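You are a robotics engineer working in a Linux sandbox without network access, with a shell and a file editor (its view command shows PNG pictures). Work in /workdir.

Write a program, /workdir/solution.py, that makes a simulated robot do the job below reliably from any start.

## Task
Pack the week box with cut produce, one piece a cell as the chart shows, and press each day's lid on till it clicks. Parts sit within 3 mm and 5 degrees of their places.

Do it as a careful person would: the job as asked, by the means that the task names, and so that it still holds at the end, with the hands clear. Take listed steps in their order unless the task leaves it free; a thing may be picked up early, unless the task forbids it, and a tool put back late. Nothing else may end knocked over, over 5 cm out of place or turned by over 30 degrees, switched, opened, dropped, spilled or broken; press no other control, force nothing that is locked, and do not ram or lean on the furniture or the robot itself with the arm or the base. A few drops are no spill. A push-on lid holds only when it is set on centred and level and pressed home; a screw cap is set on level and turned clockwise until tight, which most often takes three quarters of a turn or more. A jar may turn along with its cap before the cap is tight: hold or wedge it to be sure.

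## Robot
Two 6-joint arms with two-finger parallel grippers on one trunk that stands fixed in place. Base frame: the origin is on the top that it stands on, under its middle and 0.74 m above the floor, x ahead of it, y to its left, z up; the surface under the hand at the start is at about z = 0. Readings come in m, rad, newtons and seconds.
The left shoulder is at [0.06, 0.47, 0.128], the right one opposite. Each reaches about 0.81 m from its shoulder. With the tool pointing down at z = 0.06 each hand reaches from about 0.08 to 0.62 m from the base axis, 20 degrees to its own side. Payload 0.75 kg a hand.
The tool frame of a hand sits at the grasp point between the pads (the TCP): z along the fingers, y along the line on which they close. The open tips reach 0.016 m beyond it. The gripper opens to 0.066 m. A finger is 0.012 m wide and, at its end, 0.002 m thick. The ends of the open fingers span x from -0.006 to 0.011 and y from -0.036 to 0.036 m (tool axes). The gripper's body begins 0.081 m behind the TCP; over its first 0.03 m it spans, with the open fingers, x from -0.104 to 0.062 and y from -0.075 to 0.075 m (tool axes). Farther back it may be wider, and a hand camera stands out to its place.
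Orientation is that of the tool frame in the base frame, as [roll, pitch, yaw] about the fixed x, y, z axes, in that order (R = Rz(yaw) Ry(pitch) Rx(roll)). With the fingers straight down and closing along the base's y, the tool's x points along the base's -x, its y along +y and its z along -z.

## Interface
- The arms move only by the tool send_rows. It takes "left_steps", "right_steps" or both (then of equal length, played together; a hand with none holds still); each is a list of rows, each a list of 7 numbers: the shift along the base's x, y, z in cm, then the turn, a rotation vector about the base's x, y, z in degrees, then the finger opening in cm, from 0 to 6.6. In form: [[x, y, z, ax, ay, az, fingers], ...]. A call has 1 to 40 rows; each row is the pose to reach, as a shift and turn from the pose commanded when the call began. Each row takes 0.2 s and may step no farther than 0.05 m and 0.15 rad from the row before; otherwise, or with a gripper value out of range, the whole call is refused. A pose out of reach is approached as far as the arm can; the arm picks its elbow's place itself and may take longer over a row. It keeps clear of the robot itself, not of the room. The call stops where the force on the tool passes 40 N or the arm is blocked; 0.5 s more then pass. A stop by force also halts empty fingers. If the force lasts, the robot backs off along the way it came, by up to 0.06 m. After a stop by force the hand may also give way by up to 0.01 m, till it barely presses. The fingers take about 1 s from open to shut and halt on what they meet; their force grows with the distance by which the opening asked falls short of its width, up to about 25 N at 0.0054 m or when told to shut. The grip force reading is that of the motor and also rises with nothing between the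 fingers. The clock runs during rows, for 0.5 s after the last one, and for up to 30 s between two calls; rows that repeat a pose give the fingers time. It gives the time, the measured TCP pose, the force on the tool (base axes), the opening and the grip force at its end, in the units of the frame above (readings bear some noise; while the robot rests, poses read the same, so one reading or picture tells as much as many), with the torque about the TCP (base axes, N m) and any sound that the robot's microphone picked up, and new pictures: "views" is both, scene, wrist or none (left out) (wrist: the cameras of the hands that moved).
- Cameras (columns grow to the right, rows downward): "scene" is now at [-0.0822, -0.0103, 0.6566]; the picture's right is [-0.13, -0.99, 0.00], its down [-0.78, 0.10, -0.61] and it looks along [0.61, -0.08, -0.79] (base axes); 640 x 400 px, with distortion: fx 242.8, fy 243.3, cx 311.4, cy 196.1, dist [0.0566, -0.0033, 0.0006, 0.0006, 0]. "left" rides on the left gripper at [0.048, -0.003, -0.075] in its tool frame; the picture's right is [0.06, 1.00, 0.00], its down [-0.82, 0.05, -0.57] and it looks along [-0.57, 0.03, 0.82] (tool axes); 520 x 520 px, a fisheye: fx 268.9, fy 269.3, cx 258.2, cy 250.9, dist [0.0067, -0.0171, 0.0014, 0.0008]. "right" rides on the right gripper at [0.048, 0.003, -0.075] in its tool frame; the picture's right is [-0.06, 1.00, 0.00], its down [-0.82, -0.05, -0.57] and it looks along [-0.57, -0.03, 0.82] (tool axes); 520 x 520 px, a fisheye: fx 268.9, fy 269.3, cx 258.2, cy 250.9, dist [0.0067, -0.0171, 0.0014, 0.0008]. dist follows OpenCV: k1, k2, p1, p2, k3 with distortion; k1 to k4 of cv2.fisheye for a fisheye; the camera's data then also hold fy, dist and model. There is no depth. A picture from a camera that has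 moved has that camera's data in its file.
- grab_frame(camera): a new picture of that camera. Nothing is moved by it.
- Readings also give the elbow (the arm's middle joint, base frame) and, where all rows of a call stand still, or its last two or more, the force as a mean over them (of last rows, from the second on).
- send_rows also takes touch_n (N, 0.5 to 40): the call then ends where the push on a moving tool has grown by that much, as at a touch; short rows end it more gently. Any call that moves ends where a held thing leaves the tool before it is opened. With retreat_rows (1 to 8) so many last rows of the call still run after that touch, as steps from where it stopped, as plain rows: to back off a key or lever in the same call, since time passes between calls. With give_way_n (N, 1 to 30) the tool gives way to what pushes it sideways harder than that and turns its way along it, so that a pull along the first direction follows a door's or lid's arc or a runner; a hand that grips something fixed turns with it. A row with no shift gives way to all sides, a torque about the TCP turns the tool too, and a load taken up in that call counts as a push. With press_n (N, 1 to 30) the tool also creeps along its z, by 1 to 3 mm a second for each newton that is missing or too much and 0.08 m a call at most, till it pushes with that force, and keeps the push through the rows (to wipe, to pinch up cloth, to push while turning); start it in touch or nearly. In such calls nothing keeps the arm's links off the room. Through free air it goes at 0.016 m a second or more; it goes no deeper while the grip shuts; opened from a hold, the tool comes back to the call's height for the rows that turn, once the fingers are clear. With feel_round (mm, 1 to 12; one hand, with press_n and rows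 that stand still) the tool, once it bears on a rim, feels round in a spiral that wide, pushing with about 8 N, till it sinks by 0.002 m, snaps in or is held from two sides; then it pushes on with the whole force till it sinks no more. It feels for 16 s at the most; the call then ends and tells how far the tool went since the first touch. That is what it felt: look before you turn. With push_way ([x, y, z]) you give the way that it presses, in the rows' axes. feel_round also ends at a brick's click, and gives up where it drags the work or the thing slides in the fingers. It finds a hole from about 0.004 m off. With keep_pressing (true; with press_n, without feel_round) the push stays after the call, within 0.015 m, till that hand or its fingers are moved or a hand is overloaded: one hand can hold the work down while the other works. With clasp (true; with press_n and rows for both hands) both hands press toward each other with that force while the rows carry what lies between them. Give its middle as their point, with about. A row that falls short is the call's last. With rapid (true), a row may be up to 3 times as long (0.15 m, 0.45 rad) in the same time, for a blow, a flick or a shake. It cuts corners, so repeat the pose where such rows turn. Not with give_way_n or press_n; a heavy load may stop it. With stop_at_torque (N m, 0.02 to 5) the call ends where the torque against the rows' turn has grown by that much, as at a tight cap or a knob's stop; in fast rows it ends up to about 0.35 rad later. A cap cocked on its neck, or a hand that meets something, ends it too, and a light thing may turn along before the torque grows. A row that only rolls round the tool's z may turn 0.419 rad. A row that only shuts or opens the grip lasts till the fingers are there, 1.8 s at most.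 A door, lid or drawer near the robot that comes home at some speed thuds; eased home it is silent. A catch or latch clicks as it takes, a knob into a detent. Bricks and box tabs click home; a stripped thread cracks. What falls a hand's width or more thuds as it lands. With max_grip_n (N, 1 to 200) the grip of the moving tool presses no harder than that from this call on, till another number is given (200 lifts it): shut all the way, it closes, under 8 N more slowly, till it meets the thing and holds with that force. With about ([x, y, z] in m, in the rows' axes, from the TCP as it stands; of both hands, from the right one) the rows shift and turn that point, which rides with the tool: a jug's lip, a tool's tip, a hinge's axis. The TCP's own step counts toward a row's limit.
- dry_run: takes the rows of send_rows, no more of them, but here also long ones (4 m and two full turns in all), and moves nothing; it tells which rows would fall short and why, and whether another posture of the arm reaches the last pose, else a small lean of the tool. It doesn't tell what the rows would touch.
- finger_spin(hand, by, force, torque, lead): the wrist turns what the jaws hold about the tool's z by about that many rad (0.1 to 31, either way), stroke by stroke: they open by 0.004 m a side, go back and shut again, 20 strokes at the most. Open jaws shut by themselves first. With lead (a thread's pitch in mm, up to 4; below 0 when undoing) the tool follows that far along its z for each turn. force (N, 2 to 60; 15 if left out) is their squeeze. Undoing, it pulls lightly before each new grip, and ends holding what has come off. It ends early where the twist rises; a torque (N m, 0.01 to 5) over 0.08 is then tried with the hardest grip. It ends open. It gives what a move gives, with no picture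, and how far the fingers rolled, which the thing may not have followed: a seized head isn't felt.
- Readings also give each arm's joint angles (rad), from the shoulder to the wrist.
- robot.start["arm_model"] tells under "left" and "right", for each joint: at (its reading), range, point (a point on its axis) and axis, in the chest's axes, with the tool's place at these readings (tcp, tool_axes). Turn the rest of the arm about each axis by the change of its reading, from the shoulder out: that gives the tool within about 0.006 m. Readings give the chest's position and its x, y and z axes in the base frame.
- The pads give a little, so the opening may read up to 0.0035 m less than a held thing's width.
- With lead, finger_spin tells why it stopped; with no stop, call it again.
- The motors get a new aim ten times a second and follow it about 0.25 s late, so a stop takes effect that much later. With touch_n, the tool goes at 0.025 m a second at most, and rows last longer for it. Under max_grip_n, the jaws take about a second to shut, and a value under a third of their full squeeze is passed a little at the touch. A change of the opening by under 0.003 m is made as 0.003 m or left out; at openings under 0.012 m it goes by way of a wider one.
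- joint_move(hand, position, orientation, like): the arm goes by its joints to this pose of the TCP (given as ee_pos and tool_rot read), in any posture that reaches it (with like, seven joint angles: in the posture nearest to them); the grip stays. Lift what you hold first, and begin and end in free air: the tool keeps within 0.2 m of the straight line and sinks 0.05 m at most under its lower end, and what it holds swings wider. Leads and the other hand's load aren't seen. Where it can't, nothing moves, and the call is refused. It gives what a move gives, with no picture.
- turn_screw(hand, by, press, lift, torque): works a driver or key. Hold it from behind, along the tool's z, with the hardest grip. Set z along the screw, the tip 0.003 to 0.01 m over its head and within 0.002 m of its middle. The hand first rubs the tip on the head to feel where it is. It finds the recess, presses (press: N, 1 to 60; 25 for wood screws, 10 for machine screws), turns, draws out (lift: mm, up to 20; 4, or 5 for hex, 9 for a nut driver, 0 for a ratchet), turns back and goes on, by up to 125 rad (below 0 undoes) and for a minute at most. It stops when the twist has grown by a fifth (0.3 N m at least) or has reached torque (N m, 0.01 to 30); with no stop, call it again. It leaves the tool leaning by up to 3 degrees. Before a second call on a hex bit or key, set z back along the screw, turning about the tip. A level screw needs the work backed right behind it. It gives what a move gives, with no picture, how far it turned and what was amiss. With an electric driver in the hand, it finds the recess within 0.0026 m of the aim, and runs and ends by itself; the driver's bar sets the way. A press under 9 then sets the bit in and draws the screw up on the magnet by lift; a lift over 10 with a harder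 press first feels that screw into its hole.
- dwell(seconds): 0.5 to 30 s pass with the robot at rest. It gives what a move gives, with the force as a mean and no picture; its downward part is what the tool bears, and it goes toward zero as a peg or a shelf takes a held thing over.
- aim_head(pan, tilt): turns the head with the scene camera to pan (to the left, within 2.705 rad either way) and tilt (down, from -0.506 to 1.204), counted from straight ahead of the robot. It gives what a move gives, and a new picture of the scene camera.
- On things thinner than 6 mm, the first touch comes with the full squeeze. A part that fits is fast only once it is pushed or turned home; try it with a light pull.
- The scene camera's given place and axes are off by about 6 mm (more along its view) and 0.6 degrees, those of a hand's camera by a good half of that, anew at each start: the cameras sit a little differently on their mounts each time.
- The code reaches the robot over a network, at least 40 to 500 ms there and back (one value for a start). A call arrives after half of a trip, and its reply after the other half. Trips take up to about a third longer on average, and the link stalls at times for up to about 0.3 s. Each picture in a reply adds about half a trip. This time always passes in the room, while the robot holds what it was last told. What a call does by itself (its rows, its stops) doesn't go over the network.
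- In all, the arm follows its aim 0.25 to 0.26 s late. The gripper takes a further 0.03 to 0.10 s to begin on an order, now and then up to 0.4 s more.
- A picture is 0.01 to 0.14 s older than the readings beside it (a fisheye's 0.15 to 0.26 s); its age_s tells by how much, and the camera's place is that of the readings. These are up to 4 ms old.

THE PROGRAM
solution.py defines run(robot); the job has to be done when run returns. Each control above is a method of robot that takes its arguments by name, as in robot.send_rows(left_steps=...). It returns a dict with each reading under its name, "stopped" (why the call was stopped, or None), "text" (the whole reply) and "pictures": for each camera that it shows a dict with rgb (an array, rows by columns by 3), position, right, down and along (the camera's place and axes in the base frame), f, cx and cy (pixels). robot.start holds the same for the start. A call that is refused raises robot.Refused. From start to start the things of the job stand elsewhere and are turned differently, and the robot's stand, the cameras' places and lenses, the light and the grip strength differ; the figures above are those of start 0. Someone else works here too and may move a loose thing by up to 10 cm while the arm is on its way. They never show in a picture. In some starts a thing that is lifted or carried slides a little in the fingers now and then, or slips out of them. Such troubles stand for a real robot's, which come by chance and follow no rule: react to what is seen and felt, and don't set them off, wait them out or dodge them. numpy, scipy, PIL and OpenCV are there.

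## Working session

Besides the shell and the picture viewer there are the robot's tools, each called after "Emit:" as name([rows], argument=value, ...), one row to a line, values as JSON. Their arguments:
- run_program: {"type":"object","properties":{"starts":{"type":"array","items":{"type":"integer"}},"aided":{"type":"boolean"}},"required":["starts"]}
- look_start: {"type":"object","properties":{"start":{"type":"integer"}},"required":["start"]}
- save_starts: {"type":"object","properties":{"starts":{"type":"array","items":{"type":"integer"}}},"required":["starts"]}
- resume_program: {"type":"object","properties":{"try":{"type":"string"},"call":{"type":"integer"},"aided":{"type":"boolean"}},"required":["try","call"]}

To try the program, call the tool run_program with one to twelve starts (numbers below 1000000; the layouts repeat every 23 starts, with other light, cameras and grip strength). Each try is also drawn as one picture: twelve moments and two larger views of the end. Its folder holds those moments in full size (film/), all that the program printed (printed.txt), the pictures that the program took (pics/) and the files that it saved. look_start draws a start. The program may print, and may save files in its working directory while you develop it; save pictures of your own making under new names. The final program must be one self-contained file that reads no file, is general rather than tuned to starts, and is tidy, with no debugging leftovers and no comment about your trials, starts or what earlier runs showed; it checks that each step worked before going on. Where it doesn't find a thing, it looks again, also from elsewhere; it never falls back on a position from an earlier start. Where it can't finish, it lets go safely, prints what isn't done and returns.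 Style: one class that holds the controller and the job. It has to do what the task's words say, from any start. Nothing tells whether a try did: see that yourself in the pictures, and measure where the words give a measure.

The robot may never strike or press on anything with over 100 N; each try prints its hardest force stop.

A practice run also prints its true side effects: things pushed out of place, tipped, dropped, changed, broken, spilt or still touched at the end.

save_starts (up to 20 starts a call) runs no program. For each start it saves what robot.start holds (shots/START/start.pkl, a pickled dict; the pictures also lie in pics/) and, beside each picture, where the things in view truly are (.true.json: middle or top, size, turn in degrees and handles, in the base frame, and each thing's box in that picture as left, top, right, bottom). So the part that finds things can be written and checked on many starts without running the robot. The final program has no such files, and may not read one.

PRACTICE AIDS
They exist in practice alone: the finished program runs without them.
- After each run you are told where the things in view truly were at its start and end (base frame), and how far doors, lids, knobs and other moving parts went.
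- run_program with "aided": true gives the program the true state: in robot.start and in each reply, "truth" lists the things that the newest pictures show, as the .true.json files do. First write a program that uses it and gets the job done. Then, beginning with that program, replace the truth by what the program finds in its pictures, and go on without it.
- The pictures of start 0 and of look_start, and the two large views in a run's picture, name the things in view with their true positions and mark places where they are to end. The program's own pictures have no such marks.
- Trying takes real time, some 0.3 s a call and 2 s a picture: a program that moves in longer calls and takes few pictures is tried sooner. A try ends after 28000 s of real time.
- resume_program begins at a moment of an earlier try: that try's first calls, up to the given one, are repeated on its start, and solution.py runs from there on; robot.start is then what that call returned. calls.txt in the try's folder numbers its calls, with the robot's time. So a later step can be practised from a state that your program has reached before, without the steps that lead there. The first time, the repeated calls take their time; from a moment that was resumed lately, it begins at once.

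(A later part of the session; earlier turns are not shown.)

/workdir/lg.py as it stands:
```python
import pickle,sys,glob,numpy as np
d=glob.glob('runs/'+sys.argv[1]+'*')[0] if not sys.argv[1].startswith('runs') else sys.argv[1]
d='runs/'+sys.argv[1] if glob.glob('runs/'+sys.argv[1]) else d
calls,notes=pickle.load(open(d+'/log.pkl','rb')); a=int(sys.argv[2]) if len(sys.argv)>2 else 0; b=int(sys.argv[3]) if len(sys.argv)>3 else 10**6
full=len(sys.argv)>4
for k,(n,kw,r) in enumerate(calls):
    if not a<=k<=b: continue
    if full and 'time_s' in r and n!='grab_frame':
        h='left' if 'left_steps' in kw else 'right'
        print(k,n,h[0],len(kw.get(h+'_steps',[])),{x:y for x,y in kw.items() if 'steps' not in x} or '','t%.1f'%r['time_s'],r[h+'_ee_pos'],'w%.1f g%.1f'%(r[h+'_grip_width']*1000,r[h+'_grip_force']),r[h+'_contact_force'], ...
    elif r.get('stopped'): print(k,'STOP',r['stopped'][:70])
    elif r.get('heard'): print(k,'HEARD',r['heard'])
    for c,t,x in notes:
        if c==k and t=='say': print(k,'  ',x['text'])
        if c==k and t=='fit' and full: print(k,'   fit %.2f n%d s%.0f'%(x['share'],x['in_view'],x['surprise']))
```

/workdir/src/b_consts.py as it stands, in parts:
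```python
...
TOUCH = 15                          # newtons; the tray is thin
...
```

Emit:
run_program(starts=[53,54,57,60,61,62], aided=true)

```text
start 53: the program ran to its end; ended at 925 s after 476 calls; force stops 0; side effects: none; picture: runs/024_start53/film.png
truly, at the start (base frame, m): week box middle [0.296, -0.159, 0.03], turned -95.0 degrees; kale floret middle [0.417, 0.23, 0.023], turned -89.0 degrees; cucumber round middle [0.352, 0.235, 0.024], turned -73.0 degrees; apple wedge middle [0.161, 0.25, 0.018], turned -72.0 degrees; carrot stub middle [0.289, 0.238, 0.019], turned -94.0 degrees; apple wedge middle [0.156, 0.177, 0.018], turned -113.0 degrees; pineapple cube middle [0.227, 0.242, 0.025], turned -94.0 degrees; pineapple cube middle [0.22, 0.171, 0.025], turned -70.0 degrees; kale floret middle [0.412, 0.159, 0.023], turned -95.0 degrees; cucumber round middle [0.348, 0.163, 0.024], turned -108.0 degrees; apple wedge middle [0.152, 0.106, 0.018], turned -113.0 degrees; carrot stub middle [0.283, 0.168, 0.019], turned -115.0 degrees; kale floret middle [0.406, 0.085, 0.023], turned -112.0 degrees; cucumber round middle [0.341, 0.091, 0.024], turned -74.0 degrees; pineapple cube middle [0.213, 0.103, 0.025], turned -109.0 degrees; carrot stub middle [0.279, 0.098, 0.019], turned -74.0 degrees
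truly, at the end (base frame, m): week box middle [0.296, -0.158, 0.03], turned -95.0 degrees; kale floret middle [0.418, 0.23, 0.023], turned -89.0 degrees; cucumber round middle [0.352, 0.236, 0.023], turned -73.0 degrees; apple wedge middle [0.161, 0.25, 0.018], turned -72.0 degrees; carrot stub middle [0.289, 0.238, 0.019], turned -94.0 degrees; apple wedge middle [0.25, -0.027, 0.017], turned -52.0 degrees; pineapple cube middle [0.251, -0.092, 0.021], turned 30.0 degrees; pineapple cube middle [0.323, 0.029, 0.039], turned -103.0 degrees; kale floret middle [0.378, -0.033, 0.023], turned -52.0 degrees; cucumber round middle [0.349, 0.163, 0.023], turned -108.0 degrees; apple wedge middle [0.133, 0.095, 0.018], turned -92.0 degrees; carrot stub middle [0.284, 0.168, 0.019], turned -115.0 degrees; kale floret middle [0.371, 0.021, 0.02], turned -41.0 degrees; cucumber round middle [0.319, -0.027, 0.024], turned -78.0 degrees; pineapple cube middle [0.239, 0.028, 0.032], turned 171.0 degrees; carrot stub middle [0.279, 0.098, 0.019], turned -74.0 degrees
Giving up: 12 setbacks in a row.
4 0 925.1 477

start 54: the program ran to its end; ended at 407 s after 227 calls; force stops 0; side effects: none; picture: runs/024_start54/film.png
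truly, at the start (base frame, m): week box middle [0.295, -0.142, 0.03], turned -92.0 degrees; kale floret middle [0.479, 0.258, 0.023], turned -81.0 degrees; cucumber round middle [0.413, 0.254, 0.024], turned -65.0 degrees; apple wedge middle [0.222, 0.242, 0.018], turned -64.0 degrees; carrot stub middle [0.351, 0.248, 0.019], turned -86.0 degrees; apple wedge middle [0.227, 0.168, 0.018], turned -104.0 degrees; pineapple cube middle [0.288, 0.243, 0.025], turned -86.0 degrees; pineapple cube middle [0.292, 0.172, 0.025], turned -62.0 degrees; kale floret middle [0.483, 0.187, 0.023], turned -87.0 degrees; cucumber round middle [0.42, 0.182, 0.024], turned -100.0 degrees; apple wedge middle [0.234, 0.097, 0.018], turned -105.0 degrees; carrot stub middle [0.355, 0.177, 0.019], turned -107.0 degrees; kale floret middle [0.488, 0.113, 0.023], turned -104.0 degrees; cucumber round middle [0.423, 0.11, 0.024], turned -66.0 degrees; pineapple cube middle [0.294, 0.103, 0.025], turned -101.0 degrees; carrot stub middle [0.36, 0.107, 0.019], turned -66.0 degrees
truly, at the end (base frame, m): week box middle [0.295, -0.142, 0.03], turned -92.0 degrees; kale floret middle [0.48, 0.257, 0.023], turned -81.0 degrees; cucumber round middle [0.415, 0.253, 0.024], turned -64.0 degrees; apple wedge middle [0.223, 0.239, 0.018], turned -63.0 degrees; carrot stub middle [0.352, 0.246, 0.019], turned -85.0 degrees; apple wedge middle [0.229, 0.165, 0.018], turned -104.0 degrees; pineapple cube middle [0.289, 0.241, 0.025], turned -85.0 degrees; pineapple cube middle [0.294, 0.17, 0.025], turned -62.0 degrees; kale floret middle [0.486, 0.186, 0.023], turned -87.0 degrees; cucumber round middle [0.422, 0.181, 0.024], turned -99.0 degrees; apple wedge middle [0.238, -0.007, 0.024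], turned -44.0 degrees; carrot stub middle [0.357, 0.176, 0.019], turned -107.0 degrees; kale floret middle [0.491, 0.113, 0.023], turned -103.0 degrees; cucumber round middle [0.311, -0.011, 0.024], turned -65.0 degrees; pineapple cube middle [0.303, 0.1, 0.025], turned -96.0 degrees; carrot stub middle [0.363, 0.105, 0.019], turned -65.0 degrees
Giving up: 12 setbacks in a row.
2 0 406.6 228

start 57: the program ran to its end; ended at 630 s after 270 calls; force stops 0; side effects: none; picture: runs/024_start57/film.png
truly, at the start (base frame, m): week box middle [0.297, -0.156, 0.03], turned -88.0 degrees; kale floret middle [0.408, 0.26, 0.023], turned -82.0 degrees; cucumber round middle [0.342, 0.257, 0.024], turned -66.0 degrees; apple wedge middle [0.151, 0.248, 0.018], turned -65.0 degrees; carrot stub middle [0.279, 0.252, 0.019], turned -87.0 degrees; apple wedge middle [0.155, 0.175, 0.018], turned -105.0 degrees; pineapple cube middle [0.217, 0.248, 0.025], turned -87.0 degrees; pineapple cube middle [0.22, 0.177, 0.025], turned -63.0 degrees; kale floret middle [0.411, 0.188, 0.023], turned -88.0 degrees; cucumber round middle [0.348, 0.185, 0.024], turned -101.0 degrees; apple wedge middle [0.16, 0.103, 0.018], turned -106.0 degrees; carrot stub middle [0.282, 0.181, 0.019], turned -108.0 degrees; kale floret middle [0.414, 0.115, 0.023], turned -105.0 degrees; cucumber round middle [0.349, 0.113, 0.024], turned -67.0 degrees; pineapple cube middle [0.221, 0.108, 0.025], turned -102.0 degrees; carrot stub middle [0.286, 0.111, 0.019], turned -67.0 degrees
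truly, at the end (base frame, m): week box middle [0.297, -0.156, 0.03], turned -88.0 degrees; kale floret middle [0.408, 0.259, 0.023], turned -82.0 degrees; cucumber round middle [0.343, 0.256, 0.023], turned -66.0 degrees; apple wedge middle [0.175, 0.273, 0.017], turned -66.0 degrees; carrot stub middle [0.28, 0.25, 0.019], turned -86.0 degrees; apple wedge middle [0.198, 0.152, 0.015], turned -150.0 degrees; pineapple cube middle [0.218, 0.246, 0.024], turned -89.0 degrees; pineapple cube middle [0.244, -0.095, 0.025], turned -174.0 degrees; kale floret middle [0.412, 0.188, 0.023], turned -88.0 degrees; cucumber round middle [0.348, 0.184, 0.023], turned -100.0 degrees; apple wedge middle [0.243, -0.021, 0.018], turned -33.0 degrees; carrot stub middle [0.283, 0.18, 0.019], turned -108.0 degrees; kale floret middle [0.365, -0.024, 0.023], turned -51.0 degrees; cucumber round middle [0.301, -0.025, 0.024], turned -150.0 degrees; pineapple cube middle [0.158, -0.038, 0.021], turned -152.0 degrees; carrot stub middle [0.288, 0.109, 0.019], turned -67.0 degrees
Giving up: not found: apple.
4 0 629.6 271

start 60: the program ran to its end; ended at 1361 s after 535 calls; force stops 0; side effects: none; picture: runs/024_start60/film.png
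truly, at the start (base frame, m): week box middle [0.292, -0.148, 0.03], turned -81.0 degrees; kale floret middle [0.484, 0.261, 0.023], turned -82.0 degrees; cucumber round middle [0.419, 0.258, 0.024], turned -66.0 degrees; apple wedge middle [0.227, 0.248, 0.018], turned -65.0 degrees; carrot stub middle [0.356, 0.252, 0.019], turned -87.0 degrees; apple wedge middle [0.231, 0.175, 0.018], turned -105.0 degrees; pineapple cube middle [0.293, 0.248, 0.025], turned -87.0 degrees; pineapple cube middle [0.296, 0.177, 0.025], turned -63.0 degrees; kale floret middle [0.488, 0.189, 0.023], turned -88.0 degrees; cucumber round middle [0.424, 0.186, 0.024], turned -100.0 degrees; apple wedge middle [0.237, 0.103, 0.018], turned -106.0 degrees; carrot stub middle [0.359, 0.182, 0.019], turned -108.0 degrees; kale floret middle [0.491, 0.116, 0.023], turned -105.0 degrees; cucumber round middle [0.426, 0.113, 0.024], turned -67.0 degrees; pineapple cube middle [0.298, 0.109, 0.025], turned -102.0 degrees; carrot stub middle [0.363, 0.112, 0.019], turned -67.0 degrees
truly, at the end (base frame, m): week box middle [0.291, -0.149, 0.03], turned -81.0 degrees; kale floret middle [0.255, -0.221, 0.023], turned -129.0 degrees; cucumber round middle [0.387, -0.265, 0.024], turned -111.0 degrees; apple wedge middle [0.374, -0.197, 0.018], turned -135.0 degrees; carrot stub middle [0.266, -0.285, 0.019], turned -170.0 degrees; apple wedge middle [0.291, -0.084, 0.018], turned 149.0 degrees; pineapple cube middle [0.322, -0.278, 0.025], turned 96.0 degrees; pineapple cube middle [0.362, -0.139, 0.025], turned 96.0 degrees; kale floret middle [0.291, -0.14, 0.022], turned -132.0 degrees; cucumber round middle [0.239, -0.156, 0.024], turned -149.0 degrees; apple wedge middle [0.221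, -0.024, 0.018], turned -36.0 degrees; carrot stub middle [0.313, -0.211, 0.019], turned -170.0 degrees; kale floret middle [0.331, -0.018, 0.021], turned -67.0 degrees; cucumber round middle [0.281, -0.017, 0.024], turned -56.0 degrees; pineapple cube middle [0.228, -0.092, 0.025], turned -172.0 degrees; carrot stub middle [0.346, -0.068, 0.019], turned -82.0 degrees
15 0 1360.2 536

start 61: the program ran to its end; ended at 1512 s after 640 calls; force stops 0; side effects: sprout wheat was pushed out of place; picture: runs/024_start61/film.png
truly, at the start (base frame, m): week box middle [0.265, -0.146, 0.03], turned -85.0 degrees; kale floret middle [0.502, 0.256, 0.023], turned -88.0 degrees; cucumber round middle [0.437, 0.26, 0.024], turned -71.0 degrees; apple wedge middle [0.245, 0.269, 0.018], turned -70.0 degrees; carrot stub middle [0.374, 0.26, 0.019], turned -92.0 degrees; apple wedge middle [0.242, 0.196, 0.018], turned -111.0 degrees; pineapple cube middle [0.311, 0.263, 0.025], turned -92.0 degrees; pineapple cube middle [0.307, 0.192, 0.025], turned -69.0 degrees; kale floret middle [0.499, 0.185, 0.023], turned -94.0 degrees; cucumber round middle [0.435, 0.187, 0.024], turned -106.0 degrees; apple wedge middle [0.241, 0.124, 0.018], turned -111.0 degrees; carrot stub middle [0.37, 0.19, 0.019], turned -114.0 degrees; kale floret middle [0.495, 0.111, 0.023], turned -110.0 degrees; cucumber round middle [0.43, 0.115, 0.024], turned -73.0 degrees; pineapple cube middle [0.302, 0.123, 0.025], turned -108.0 degrees; carrot stub middle [0.367, 0.12, 0.019], turned -72.0 degrees
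truly, at the end (base frame, m): week box middle [0.244, -0.014, 0.03], turned -80.0 degrees; kale floret middle [0.518, 0.322, 0.022], turned -98.0 degrees; cucumber round middle [0.454, 0.337, 0.023], turned -82.0 degrees; apple wedge middle [0.269, 0.383, 0.017], turned -81.0 degrees; carrot stub middle [0.395, 0.348, 0.019], turned -103.0 degrees; apple wedge middle [0.216, 0.244, 0.016], turned -161.0 degrees; pineapple cube middle [0.33, 0.363, 0.024], turned -103.0 degrees; pineapple cube middle [0.315, 0.294, 0.024], turned -77.0 degrees; kale floret middle [0.298, 0.13, 0.021], turned -35.0 degrees; cucumber round middle [0.431, 0.269, 0.023], turned -117.0 degrees; apple wedge middle [0.168, 0.108, 0.018], turned -36.0 degrees; carrot stub middle [0.376, 0.281, 0.019], turned -124.0 degrees; kale floret middle [0.224, 0.169, 0.023], turned -25.0 degrees; cucumber round middle [0.237, 0.115, 0.024], turned -54.0 degrees; pineapple cube middle [0.187, 0.045, 0.025], turned -169.0 degrees; carrot stub middle [0.36, 0.212, 0.019], turned -83.0 degrees
Giving up: not found: apple.
4 0 1511.5 641

start 62: the program ran to its end; ended at 911 s after 349 calls; force stops 0; side effects: none; picture: runs/024_start62/film.png
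truly, at the start (base frame, m): week box middle [0.306, -0.156, 0.03], turned -94.0 degrees; kale floret middle [0.457, 0.236, 0.023], turned -86.0 degrees; cucumber round middle [0.392, 0.238, 0.024], turned -70.0 degrees; apple wedge middle [0.2, 0.241, 0.018], turned -69.0 degrees; carrot stub middle [0.329, 0.237, 0.019], turned -90.0 degrees; apple wedge middle [0.199, 0.168, 0.018], turned -109.0 degrees; pineapple cube middle [0.266, 0.237, 0.025], turned -90.0 degrees; pineapple cube middle [0.264, 0.166, 0.025], turned -67.0 degrees; kale floret middle [0.456, 0.165, 0.023], turned -92.0 degrees; cucumber round middle [0.392, 0.166, 0.024], turned -104.0 degrees; apple wedge middle [0.2, 0.097, 0.018], turned -110.0 degrees; carrot stub middle [0.327, 0.167, 0.019], turned -112.0 degrees; kale floret middle [0.454, 0.091, 0.023], turned -109.0 degrees; cucumber round middle [0.39, 0.094, 0.024], turned -71.0 degrees; pineapple cube middle [0.261, 0.098, 0.025], turned -106.0 degrees; carrot stub middle [0.327, 0.096, 0.019], turned -71.0 degrees
truly, at the end (base frame, m): week box middle [0.306, -0.156, 0.03], turned -94.0 degrees; kale floret middle [0.464, 0.237, 0.023], turned -92.0 degrees; cucumber round middle [0.416, 0.264, 0.023], turned -20.0 degrees; apple wedge middle [0.202, 0.246, 0.018], turned -69.0 degrees; carrot stub middle [0.331, 0.24, 0.019], turned -91.0 degrees; apple wedge middle [0.322, -0.094, 0.018], turned 133.0 degrees; pineapple cube middle [0.268, 0.241, 0.024], turned -91.0 degrees; pineapple cube middle [0.266, 0.17, 0.024], turned -67.0 degrees; kale floret middle [0.458, 0.168, 0.023], turned -92.0 degrees; cucumber round middle [0.255, -0.024, 0.046], turned 171.0 degrees; apple wedge middle [0.266, -0.018, 0.017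], turned -44.0 degrees; carrot stub middle [0.329, 0.17, 0.019], turned -112.0 degrees; kale floret middle [0.388, -0.031, 0.023], turned -59.0 degrees; cucumber round middle [0.324, -0.026, 0.024], turned -63.0 degrees; pineapple cube middle [0.261, -0.086, 0.025], turned 175.0 degrees; carrot stub middle [0.383, -0.091, 0.019], turned -95.0 degrees
Giving up: not found: cucumber.
6 0 910.1 350
```

```bash
cd /workdir && cat > lq.sh <<'E'
python3 lg.py $1 $2 $3 | grep -v "presence\|   held\|aim\|spot\|found" | sed 's/stopped in row [0-9]* //; s/the force on the tool changed.*/TOUCH/; s/SETBACK/SB/; s/  */ /g' | cut -c1-90 | tr '\n' '|' | fold -w 4000; echo
E
for s in 54 57 61; do echo "== $s"; bash lq.sh 024_start$s | cut -c1-5200; done
```

```text
== 54
34 look left apple 0.92 off 2|34 pick left apple [0.234 0.099 0.004] h-105 t0 c2.8|39 STOP (left hand): TOUCH|43 DROP tray apple [0.231 0.097 0.079]|44 SB dropped|47 cand apple 0 [0.237 0.091 0.004] 0.76/0.40|49 look left apple *1 0.61 off 4|51 look left apple 0.69 off 5|51 pick left apple [0.237 0.09 0.004] h-125 t0 c0.3|56 STOP (left hand): the held thing left the tool; the comman|56 SB (left hand): the held thing left the tool|60 cand apple 0 [0.235 0.092 0.004] 0.80/0.40|62 look left apple 0.80 off 3|64 look left apple 0.73 off 1|64 pick left apple [0.233 0.092 0.004] h-135 t0 c3.4|78 cell (0, 0)|82 look left cucumber 0.68 off 1|82 pick left cucumber [0.425 0.114 0.023] h-30 t0 c0.0|93 DROP tray cucumber [0.425 0.12 0.097]|94 SB dropped|96 cand cucumber 4 [0.417 0.118 0.004] 0.58/0.40|98 look left cucumber 0.87 off 2|100 look left cucumber 0.89 off 1|100 pick left cucumber [0.416 0.119 0.023] h-50 t0 c0.0|115 cell (0, 1)|119 look left kale 0.81 off 2|119 pick left kale [0.49 0.12 0.017] h-95 t6 c0.7|125 SB the left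 hand doesn't get to its place|128 look left kale 0.82 off 0|128 pick left kale [0.49 0.12 0.017] h-95 t6 c0.7|134 SB the left hand doesn't get to its place|137 look left kale 0.79 off 1|137 pick left kale [0.49 0.12 0.017] h-100 t6 c0.8|143 SB the left hand doesn't get to its place|146 look left kale 0.81 off 1|146 pick left kale [0.49 0.12 0.017] h-85 t6 c0.6|152 SB the left hand doesn't get to its place|155 look left kale 0.80 off 1|155 pick left kale [0.491 0.119 0.017] h-95 t6 c0.7|161 SB the left hand doesn't get to its place|164 look left kale 0.80 off 1|164 pick left kale [0.489 0.119 0.017] h-95 t6 c0.7|170 SB the left hand doesn't get to its place|173 look left kale 0.81 off 1|173 pick left kale [0.49 0.119 0.017] h-90 t6 c0.7|179 SB the left hand doesn't get to its place|182 look left kale 0.82 off 0|182 pick left kale [0.49 0.119 0.017] h-90 t6 c0.7|188 SB the left hand doesn't get to its place|191 look left kale 0.80 off 1|191 pick left kale [0.49 0.12 0.017] h-95 t6 c0.7|197 SB the left hand doesn't get to its place|200 look left kale 0.81 off 0|200 pick left kale [0.49 0.12 0.017] h-100 t6 c0.8|206 SB the left hand doesn't get to its place|209 look left kale 0.79 off 1|209 pick left kale [0.489 0.12 0.017] h-100 t6 c0.8|215 SB the left hand doesn't get to its place|218 look left kale 0.80 off 1|218 pick left kale [0.49 0.12 0.017] h-100 t6 c0.8|224 SB the left hand doesn't get to its place|
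== 57
36 look left apple 0.89 off 1|36 pick left apple [0.169 0.102 0.004] h-105 t0 c2.9|40 STOP (left hand): TOUCH|51 cell (0, 0)|55 look left cucumber 0.82 off 1|55 pick left cucumber [0.357 0.108 0.023] h-50 t0 c0.0|67 cell (0, 1)|71 look left kale 0.76 off 2|71 pick left kale [0.422 0.112 0.017] h-100 t12 c1.1|83 cell (0, 2)|87 look left pineapple 0.88 off 9|87 pick left pineapple [0.237 0.103 0.026] h-5 t12 c1.2|93 DROP table pineapple [ 0.165 -0.029 0.101]|94 SB dropped|97 cand pineapple 7 [ 0.164 -0.04 0. ] 0.84/0.48|99 look right pineapple 0.76 off 2|102 look left pineapple 0.80 off 2|102 pick left pineapple [0.23 0.174 0.026] h25 t12 c1.5|108 DROP tray pineapple [0.217 0.17 0.105]|109 SB dropped|111 cand pineapple 7 [0.218 0.171 0.004] 0.73/0.40|113 look left pineapple 0.85 off 1|115 look left pineapple 0.84 off 0|115 pick left pineapple [0.219 0.17 0.026] h20 t12 c1.5|130 cell (1, 0)|134 look left apple 0.40 off 1|134 pick left apple [0.164 0.172 0.004] h-110 t18 c1.6|140 STOP (left hand): TOUCH|141 STOP (left hand): TOUCH|145 DROP tray apple [0.166 0.191 0.075]|146 SB dropped|149 cand apple 0 [0.175 0.029 0.004] 0.44/0.48|151 cand apple 0 [0.208 0.153 0.004] 0.71/0.40|153 look left apple 0.58 off 5|155 look left apple 0.55 off 11|158 look left apple 0.79 off 13|160 look left apple none|160 SB the apple isn't where it was|163 cand apple 0 [0.207 0.152 0.004] 0.73/0.72|165 look left apple 0.60 off 3|167 look left apple none|167 SB the apple isn't where it was|170 cand apple 0 [0.206 0.152 0.004] 0.73/0.72|172 look left apple 0.61 off 3|174 look left apple none|174 SB the apple isn't where it was|177 cand apple 0 [0.206 0.152 0.004] 0.74/0.72|179 look left apple 0.60 off 3|181 look left apple 0.69 off 2|181 pick left apple [0.163 0.244 0.004] h-65 t18 c1.7|184 STOP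 (left hand): TOUCH|185 STOP (left hand): TOUCH|189 DROP tray apple [0.156 0.26 0.077]|190 SB dropped|193 cand apple 0 [0.185 0.267 0.004] 0.52/0.40|195 look left apple none|199 cand apple 0 [0.178 0.028 0. ] 0.45/0.48|203 look left apple 0.33 off 2|208 cand apple 0 [0.216 0.003 0. ] 0.40/0.72|210 cand apple 0 [0.177 0.032 0. ] 0.43/0.48|218 cand apple 0 [0.309 0.021 0. ] 0.40/0.72|220 cand apple 0 [ 0.204 -0.03 0.04 ] 0.47/0.72|220 cand apple 0 [ 0.253 -0.068 0.04 ] 0.41/0.48|220 cand apple 0 [ 0.21 -0.176 0.04 ] 0.40/0.72|220 cand apple 0 [ 0.212 -0.28 0.04 ] 0.39/0.72|222 cand apple 0 [ 0.317 -0.067 0.04 ] 0.39/0.48|224 cand apple 0 [ 0.38 -0.067 0.04 ] 0.44/0.48|226 cand apple 0 [ 0.212 -0.303 0.04 ] 0.43/0.72|226 cand apple 0 [ 0.259 -0.266 0.04 ] 0.41/0.48|226 cand apple 0 [ 0.21 -0.234 0.04 ] 0.38/0.72|228 cand apple 0 [ 0.207 -0.302 0.04 ] 0.40/0.72|228 cand apple 1 [ 0.256 -0.203 0.04 ] 0.40/0.48|228 cand apple 0 [ 0.369 -0.2 0.04 ] 0.38/0.48|230 cand apple 0 [ 0.381 -0.198 0.04 ] 0.43/0.48|233 cand apple 0 [0.185 0.269 0.004] 0.68/0.40|235 look left apple none|237 cand apple 0 [0.186 0.267 0.004] 0.68/0.72|239 cand apple 1 [0.187 0.27 0.004] 0.63/0.72|246 cand apple 0 [ 0.198 -0.02 0.04 ] 0.40/0.72|248 cand apple 0 [ 0.202 -0.078 0.04 ] 0.46/0.72|256 cand apple 0 [ 0.38 -0. 0.04] 0.45/0.48|260 cand apple 0 [ 0.255 -0.02 0.04 ] 0.48/inf|260 cand apple 0 [ 0.254 -0.064 0.04 ] 0.41/inf|260 cand apple 0 [ 0.318 -0.129 0.04 ] 0.38/0.48|260 cand apple 0 [ 0.319 -0.067 0.04 ] 0.38/0.48|264 cand apple 0 [ 0.254 -0.264 0.04 ] 0.44/0.48|266 cand apple 0 [ 0.373 -0.263 0.04 ] 0.42/0.48|266 cand apple 0 [ 0.32 -0.264 0.04 ] 0.41/0.48|268 cand apple 0 [ 0.381 -0.262 0.04 ] 0.39/0.48|
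== 61
36 look left apple 0.84 off 1|36 pick left apple [0.241 0.123 0.004] h-110 t0 c3.3|49 cell (0, 0)|53 look left cucumber 0.89 off 3|53 pick left cucumber [0.429 0.115 0.023] h-35 t0 c0.0|60 DROP tray cucumber [0.429 0.116 0.096]|61 SB dropped|63 cand cucumber 4 [0.427 0.11 0.004] 0.88/0.40|65 look left cucumber 0.88 off 1|67 look left cucumber 0.88 off 1|67 pick left cucumber [0.427 0.11 0.023] h-45 t0 c0.0|76 DROP tray cucumber [0.425 0.109 0.095]|77 SB dropped|79 cand cucumber 4 [0.418 0.114 0.004] 0.91/0.40|81 look left cucumber 0.89 off 0|83 look left cucumber 0.89 off 1|83 pick left cucumber [0.418 0.114 0.023] h-50 t0 c0.0|94 cell (0, 1)|98 look left kale 0.81 off 2|98 pick left kale [0.493 0.114 0.017] h-100 t6 c0.8|105 DROP table kale [0.264 0.046 0.093]|106 SB dropped|109 cand kale 6 [0.265 0.047 0. ] 0.76/0.48|111 cand kale 6 [0.265 0.045 0. ] 0.75/0.72|113 cand kale 6 [0.265 0.047 0. ] 0.77/0.72|115 cand kale 6 [0.267 0.047 0. ] 0.71/0.72|133 cand kale 6 [0.28 0.451 0. ] 0.48/0.48|133 cand kale 6 [0.346 0.389 0. ] 0.40/0.48|135 cand kale 6 [0.345 0.434 0. ] 0.45/0.48|142 cand kale 6 [ 0.428 -0.372 0. ] 0.38/0.72|147 cand kale 6 [0.265 0.045 0. ] 0.76/0.48|149 cand kale 6 [0.265 0.046 0. ] 0.75/0.72|151 cand kale 6 [0.264 0.047 0. ] 0.73/0.72|153 cand kale 6 [0.277 0.045 0. ] 0.50/0.72|156 cand kale 6 [0.257 0.043 0. ] 0.49/0.72|171 cand kale 6 [0.342 0.391 0. ] 0.45/0.48|171 cand kale 6 [0.272 0.443 0. ] 0.39/0.48|173 cand kale 6 [0.271 0.403 0. ] 0.49/0.48|175 look left kale 0.43 off 6|177 look left kale 0.82 off 2|177 pick left kale [0.496 0.187 0.017] h-90 t0 c0.3|184 DROP tray kale [0.496 0.183 0.086]|185 SB dropped|188 cand kale 6 [0.481 0.177 0.004] 0.77/0.40|190 look left kale 0.79 off 1|192 look left kale 0.80 off 1|192 pick left kale [0.481 0.177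 0.017] h-90 t0 c4.6|206 cell (0, 2)|210 look left pineapple 0.83 off 1|210 pick left pineapple [0.306 0.12 0.026] h-15 t6 c0.6|218 DROP tray pineapple [0.306 0.119 0.101]|219 SB dropped|221 cand pineapple 7 [0.32 0.125 0.004] 0.85/0.40|223 look left pineapple 0.87 off 1|225 look left pineapple 0.85 off 0|225 pick left pineapple [0.32 0.124 0.026] h-10 t6 c0.6|234 STOP (left hand): TOUCH|235 STOP (left hand): TOUCH|238 cell (1, 0)|242 look left apple 0.67 off 1|242 pick left apple [0.24 0.194 0.004] h70 t12 c2.4|249 STOP (left hand): TOUCH|250 STOP (left hand): TOUCH|254 DROP tray apple [0.236 0.182 0.08 ]|255 SB dropped|260 cand apple 0 [0.268 0.162 0.004] 0.60/0.40|262 look left apple 0.61 off 2|264 look left apple 0.60 off 6|264 pick left apple [0.26 0.16 0.004] h-115 t12 c1.1|267 STOP (left hand): TOUCH|282 STOP (left hand): TOUCH|284 SB the left hand doesn't get to its place|286 look left apple 0.47 off 12|288 look left apple 0.64 off 6|288 pick left apple [0.245 0.166 0.004] h-115 t12 c1.1|296 STOP (left hand): TOUCH|297 STOP (left hand): TOUCH|301 DROP tray apple [0.244 0.184 0.077]|302 SB dropped|305 cand apple 1 [0.23 0.196 0.004] 0.56/0.40|307 look left apple none|309 cand apple 1 [0.23 0.196 0.004] 0.57/0.72|311 cand apple 1 [0.301 0.401 0. ] 0.45/0.48|317 cand apple 0 [ 0.205 -0.009 0.04 ] 0.66/inf|317 cand apple 0 [ 0.143 -0.046 0. ] 0.47/0.72|317 cand apple 0 [ 0.381 -0.088 0.04 ] 0.43/0.48|321 cand apple 1 [0.311 0.394 0. ] 0.43/0.48|324 cand apple 0 [ 0.185 -0.033 0.04 ] 0.48/inf|324 cand apple 0 [ 0.175 -0.12 0. ] 0.46/0.72|327 cand apple 0 [ 0.481 -0.062 0. ] 0.38/0.72|330 cand apple 0 [ 0.162 -0.083 0.04 ] 0.56/0.72|330 cand apple 0 [ 0.391 -0.188 0. ] 0.48/0.72|330 cand apple 0 [ 0.39 -0.099 0.04 ] 0.46/0.48|332 cand apple 0 [ 0.175 -0.17 0.04 ] 0.40/0.72|334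 cand apple 0 [ 0.531 -0.128 0. ] 0.39/0.48|336 cand apple 0 [ 0.364 -0.184 0.04 ] 0.45/0.48|338 cand apple 0 [ 0.183 -0.252 0.04 ] 0.39/0.72|340 cand apple 0 [ 0.519 -0.375 0. ] 0.41/0.72|343 cand apple 0 [0.228 0.198 0.004] 0.59/0.40|345 look left apple 0.58 off 5|347 look left apple 0.59 off 7|347 pick left apple [0.219 0.192 0.004] h-110 t12 c1.1|351 STOP (left hand): TOUCH|352 STOP (left 
hand): TOUCH|355 SB the grip on the apple is 10 mm wide|362 cand apple 0 [0.243 0.223 0.004] 0.50/0.40|364 look left apple 0.50 off 3|366 look left apple 0.49 off 2|366 pick left apple [0.24 0.224 0.004] h25 t12 c2.6|374 STOP (left hand): TOUCH|375 STOP (left hand): TOUCH|389 STOP (left hand): TOUCH|391 SB the left hand doesn't get to its place|393 look left apple 0.62 off 16|395 look left apple 0.61 off 3|395 pick left apple [0.228 0.23 0.004] h0 t12 c3.0|403 STOP (left hand): TOUCH|404 STOP (left hand): TOUCH|418 STOP (left hand): TOUCH|420 SB the left hand doesn't get to its place|423 look left apple none|423 SB the apple isn't where it was|426 cand apple 0 [0.268 0.38 0.004] 0.56/0.40|428 look left apple 0.64 off 1|430 look left apple none|430 SB the apple isn't where it was|439 cand apple 0 [0.178 0.118 0.04 ] 0.65/inf|439 cand apple 0 [0.217 0.243 0.004] 0.62/0.72|439 cand apple 0 [0.113 0.075 0. ] 0.47/0.72|443 cand apple 1 [0.319 0.46 0. ] 0.44/0.48|443 cand apple 0 [0.259 0.538 0. ] 0.39/0.48|445 cand apple 0 [0.414 0.458 0. ] 0.51/0.48|447 look left apple 0.39 off 5|449 cand apple 0 [-0.092 0.225 0. ] 0.40/0.48|451 cand apple 0 [0.154 0.111 0.04 ] 0.56/inf|453 cand apple 0 [-0.04 0.39 0. ] 0.43/0.48|453 cand apple 0 [-0.078 0.388 0. ] 0.38/0.48|456 cand apple 0 [0.249 0.081 0.04 ] 0.46/0.48|459 cand apple 0 [ 0.422 -0.112 0. ] 0.43/0.48|462 cand apple 0 [0.128 0.097 0.04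 ] 0.41/0.72|464 cand apple 0 [ 0.391 -0.119 0.04 ] 0.50/0.48|466 look right apple none|468 cand apple 0 [ 0.532 -0.124 0. ] 0.39/0.48|470 cand apple 0 [ 0.178 -0.17 0.04 ] 0.41/0.72|477 cand apple 1 [0.319 0.464 0. ] 0.42/0.48|479 cand apple 0 [0.172 0.11 0.04 ] 0.66/inf|479 cand apple 0 [0.217 0.244 0.004] 0.60/0.40|481 look left apple 0.51 off 4|483 look left apple none|483 SB the apple isn't where it was|490 cand apple 0 [0.176 0.118 0.04 ] 0.68/inf|490 cand apple 0 [0.217 0.243 0.004] 0.60/0.72|490 cand apple 0 [0.112 0.083 0. ] 0.46/0.72|490 cand apple 0 [0.353 0.21 0.004] 0.41/0.40|492 look left apple none|500 cand apple 1 [0.317 0.46 0. ] 0.45/0.48|500 cand apple 0 [0.257 0.538 0. ] 0.39/0.48|502 cand apple 0 [0.152 0.109 0.04 ] 0.58/inf|504 cand apple 0 [0.413 0.458 0. ] 0.48/0.48|504 cand apple 1 [0.316 0.472 0. ] 0.42/0.48|506 cand apple 0 [-0.078 0.388 0. ] 0.49/0.48|508 look left apple 0.44 off 20|508 cand apple 0 [-0.039 0.39 0. ] 0.43/0.48|511 cand apple 0 [0.248 0.081 0.04 ] 0.46/0.48|511 cand apple 0 [0.314 0.092 0.04 ] 0.38/0.48|511 cand apple 0 [ 0.106 -0.055 0. ] 0.38/0.48|514 cand apple 0 [ 0.42 -0.118 0. ] 0.41/0.48|514 cand apple 0 [ 0.482 -0.061 0. ] 0.39/0.72|517 cand apple 0 [0.127 0.098 0.04 ] 0.40/0.72|519 cand apple 0 [ 0.42 -0.108 0. ] 0.52/0.48|521 look right apple none|523 cand apple 0 [ 0.531 -0.129 0. ] 0.39/0.48|525 cand apple 0 [ 0.179 -0.171 0.04 ] 0.42/0.72|528 cand apple 0 [0.173 0.123 0.04 ] 0.66/inf|532 cand apple 0 [0.174 0.117 0.04 ] 0.63/inf|532 cand apple 0 [0.218 0.244 0.004] 0.61/0.40|534 look left apple 0.54 off 4|536 look left apple none|536 SB the apple isn't where it was|543 cand apple 0 [0.178 0.12 0.04 ] 0.67/inf|543 cand apple 0 [0.217 0.243 0.004] 0.60/0.72|543 cand apple 0 [0.111 0.084 0. ] 0.46/0.72|551 cand apple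 0 [0.258 0.537 0. ] 0.42/0.48|551 cand apple 1 [0.318 0.458 0. ] 0.41/0.48|553 cand apple 0 [0.154 0.111 0.04 ] 0.57/inf|555 cand apple 0 [0.413 0.458 0. ] 0.51/0.48|557 look left apple 0.37 off 3|561 cand apple 0 [0.236 0.132 0.04 ] 0.54/0.48|565 cand apple 0 [0.177 0.118 0.04 ] 0.67/inf|565 cand apple 0 [0.218 0.243 0.004] 0.60/0.72|565 cand apple 0 [0.11 0.085 0. ] 0.46/0.72|565 cand apple 0 [0.352 0.21 0.004] 0.42/0.40|567 look left apple none|569 cand apple 1 [0.328 0.458 0. ] 0.40/0.48|571 cand apple 0 [-0.096 0.235 0. ] 0.43/0.48|575 cand apple 1 [0.316 0.459 0. ] 0.41/0.48|575 cand apple 0 [0.257 0.538 0. ] 0.38/0.48|577 cand apple 0 [0.154 0.108 0.04 ] 0.57/inf|577 cand apple 0 [0.14 0.052 0. ] 0.38/0.72|579 cand apple 0 [0.413 0.458 0. ] 0.50/0.72|581 cand apple 0 [-0.038 0.3
89 0. ] 0.44/0.48|584 cand apple 0 [0.248 0.081 0.04 ] 0.47/0.48|584 cand apple 0 [0.314 0.092 0.04 ] 0.40/0.48|590 cand apple 0 [0.127 0.098 0.04 ] 0.41/0.72|592 cand apple 0 [ 0.392 -0.117 0.04 ] 0.53/0.48|594 look right apple none|596 cand apple 0 [ 0.53 -0.123 0. ] 0.39/0.48|598 cand apple 0 [ 0.179 -0.17 0.04 ] 0.42/0.72|601 cand apple 0 [0.173 0.123 0.04 ] 0.67/inf|605 cand apple 0 [0.17 0.109 0.04 ] 0.67/inf|605 cand apple 0 [0.218 0.243 0.004] 0.61/0.40|607 look left apple none|607 cand apple 0 [0.343 0.149 0. ] 0.47/0.72|607 cand apple 0 [0.111 0.108 0. ] 0.44/0.72|609 cand apple 1 [0.316 0.467 0. ] 0.42/0.48|609 cand apple 0 [0.443 0.42 0.004] 0.38/0.48|615 cand apple 1 [0.317 0.465 0. ] 0.41/0.48|615 cand apple 0 [0.258 0.534 0. ] 0.39/0.48|617 cand apple 0 [0.135 0.109 0.04 ] 0.52/inf|617 cand apple 0 [0.186 0.063 0.04 ] 0.43/0.48|619 cand apple 0 [0.41 0.457 0. ] 0.48/0.48|621 look left apple 0.41 off 3|621 cand apple 0 [0.272 0.555 0. ] 0.42/0.48|623 cand apple 0 [-0.043 0.397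 0. ] 0.44/0.48|623 cand apple 0 [-0.094 0.387 0. ] 0.43/0.48|629 cand apple 0 [ 0.537 -0.056 0. ] 0.48/0.48|632 cand apple 0 [0.142 0.026 0.04 ] 0.45/0.72|
```

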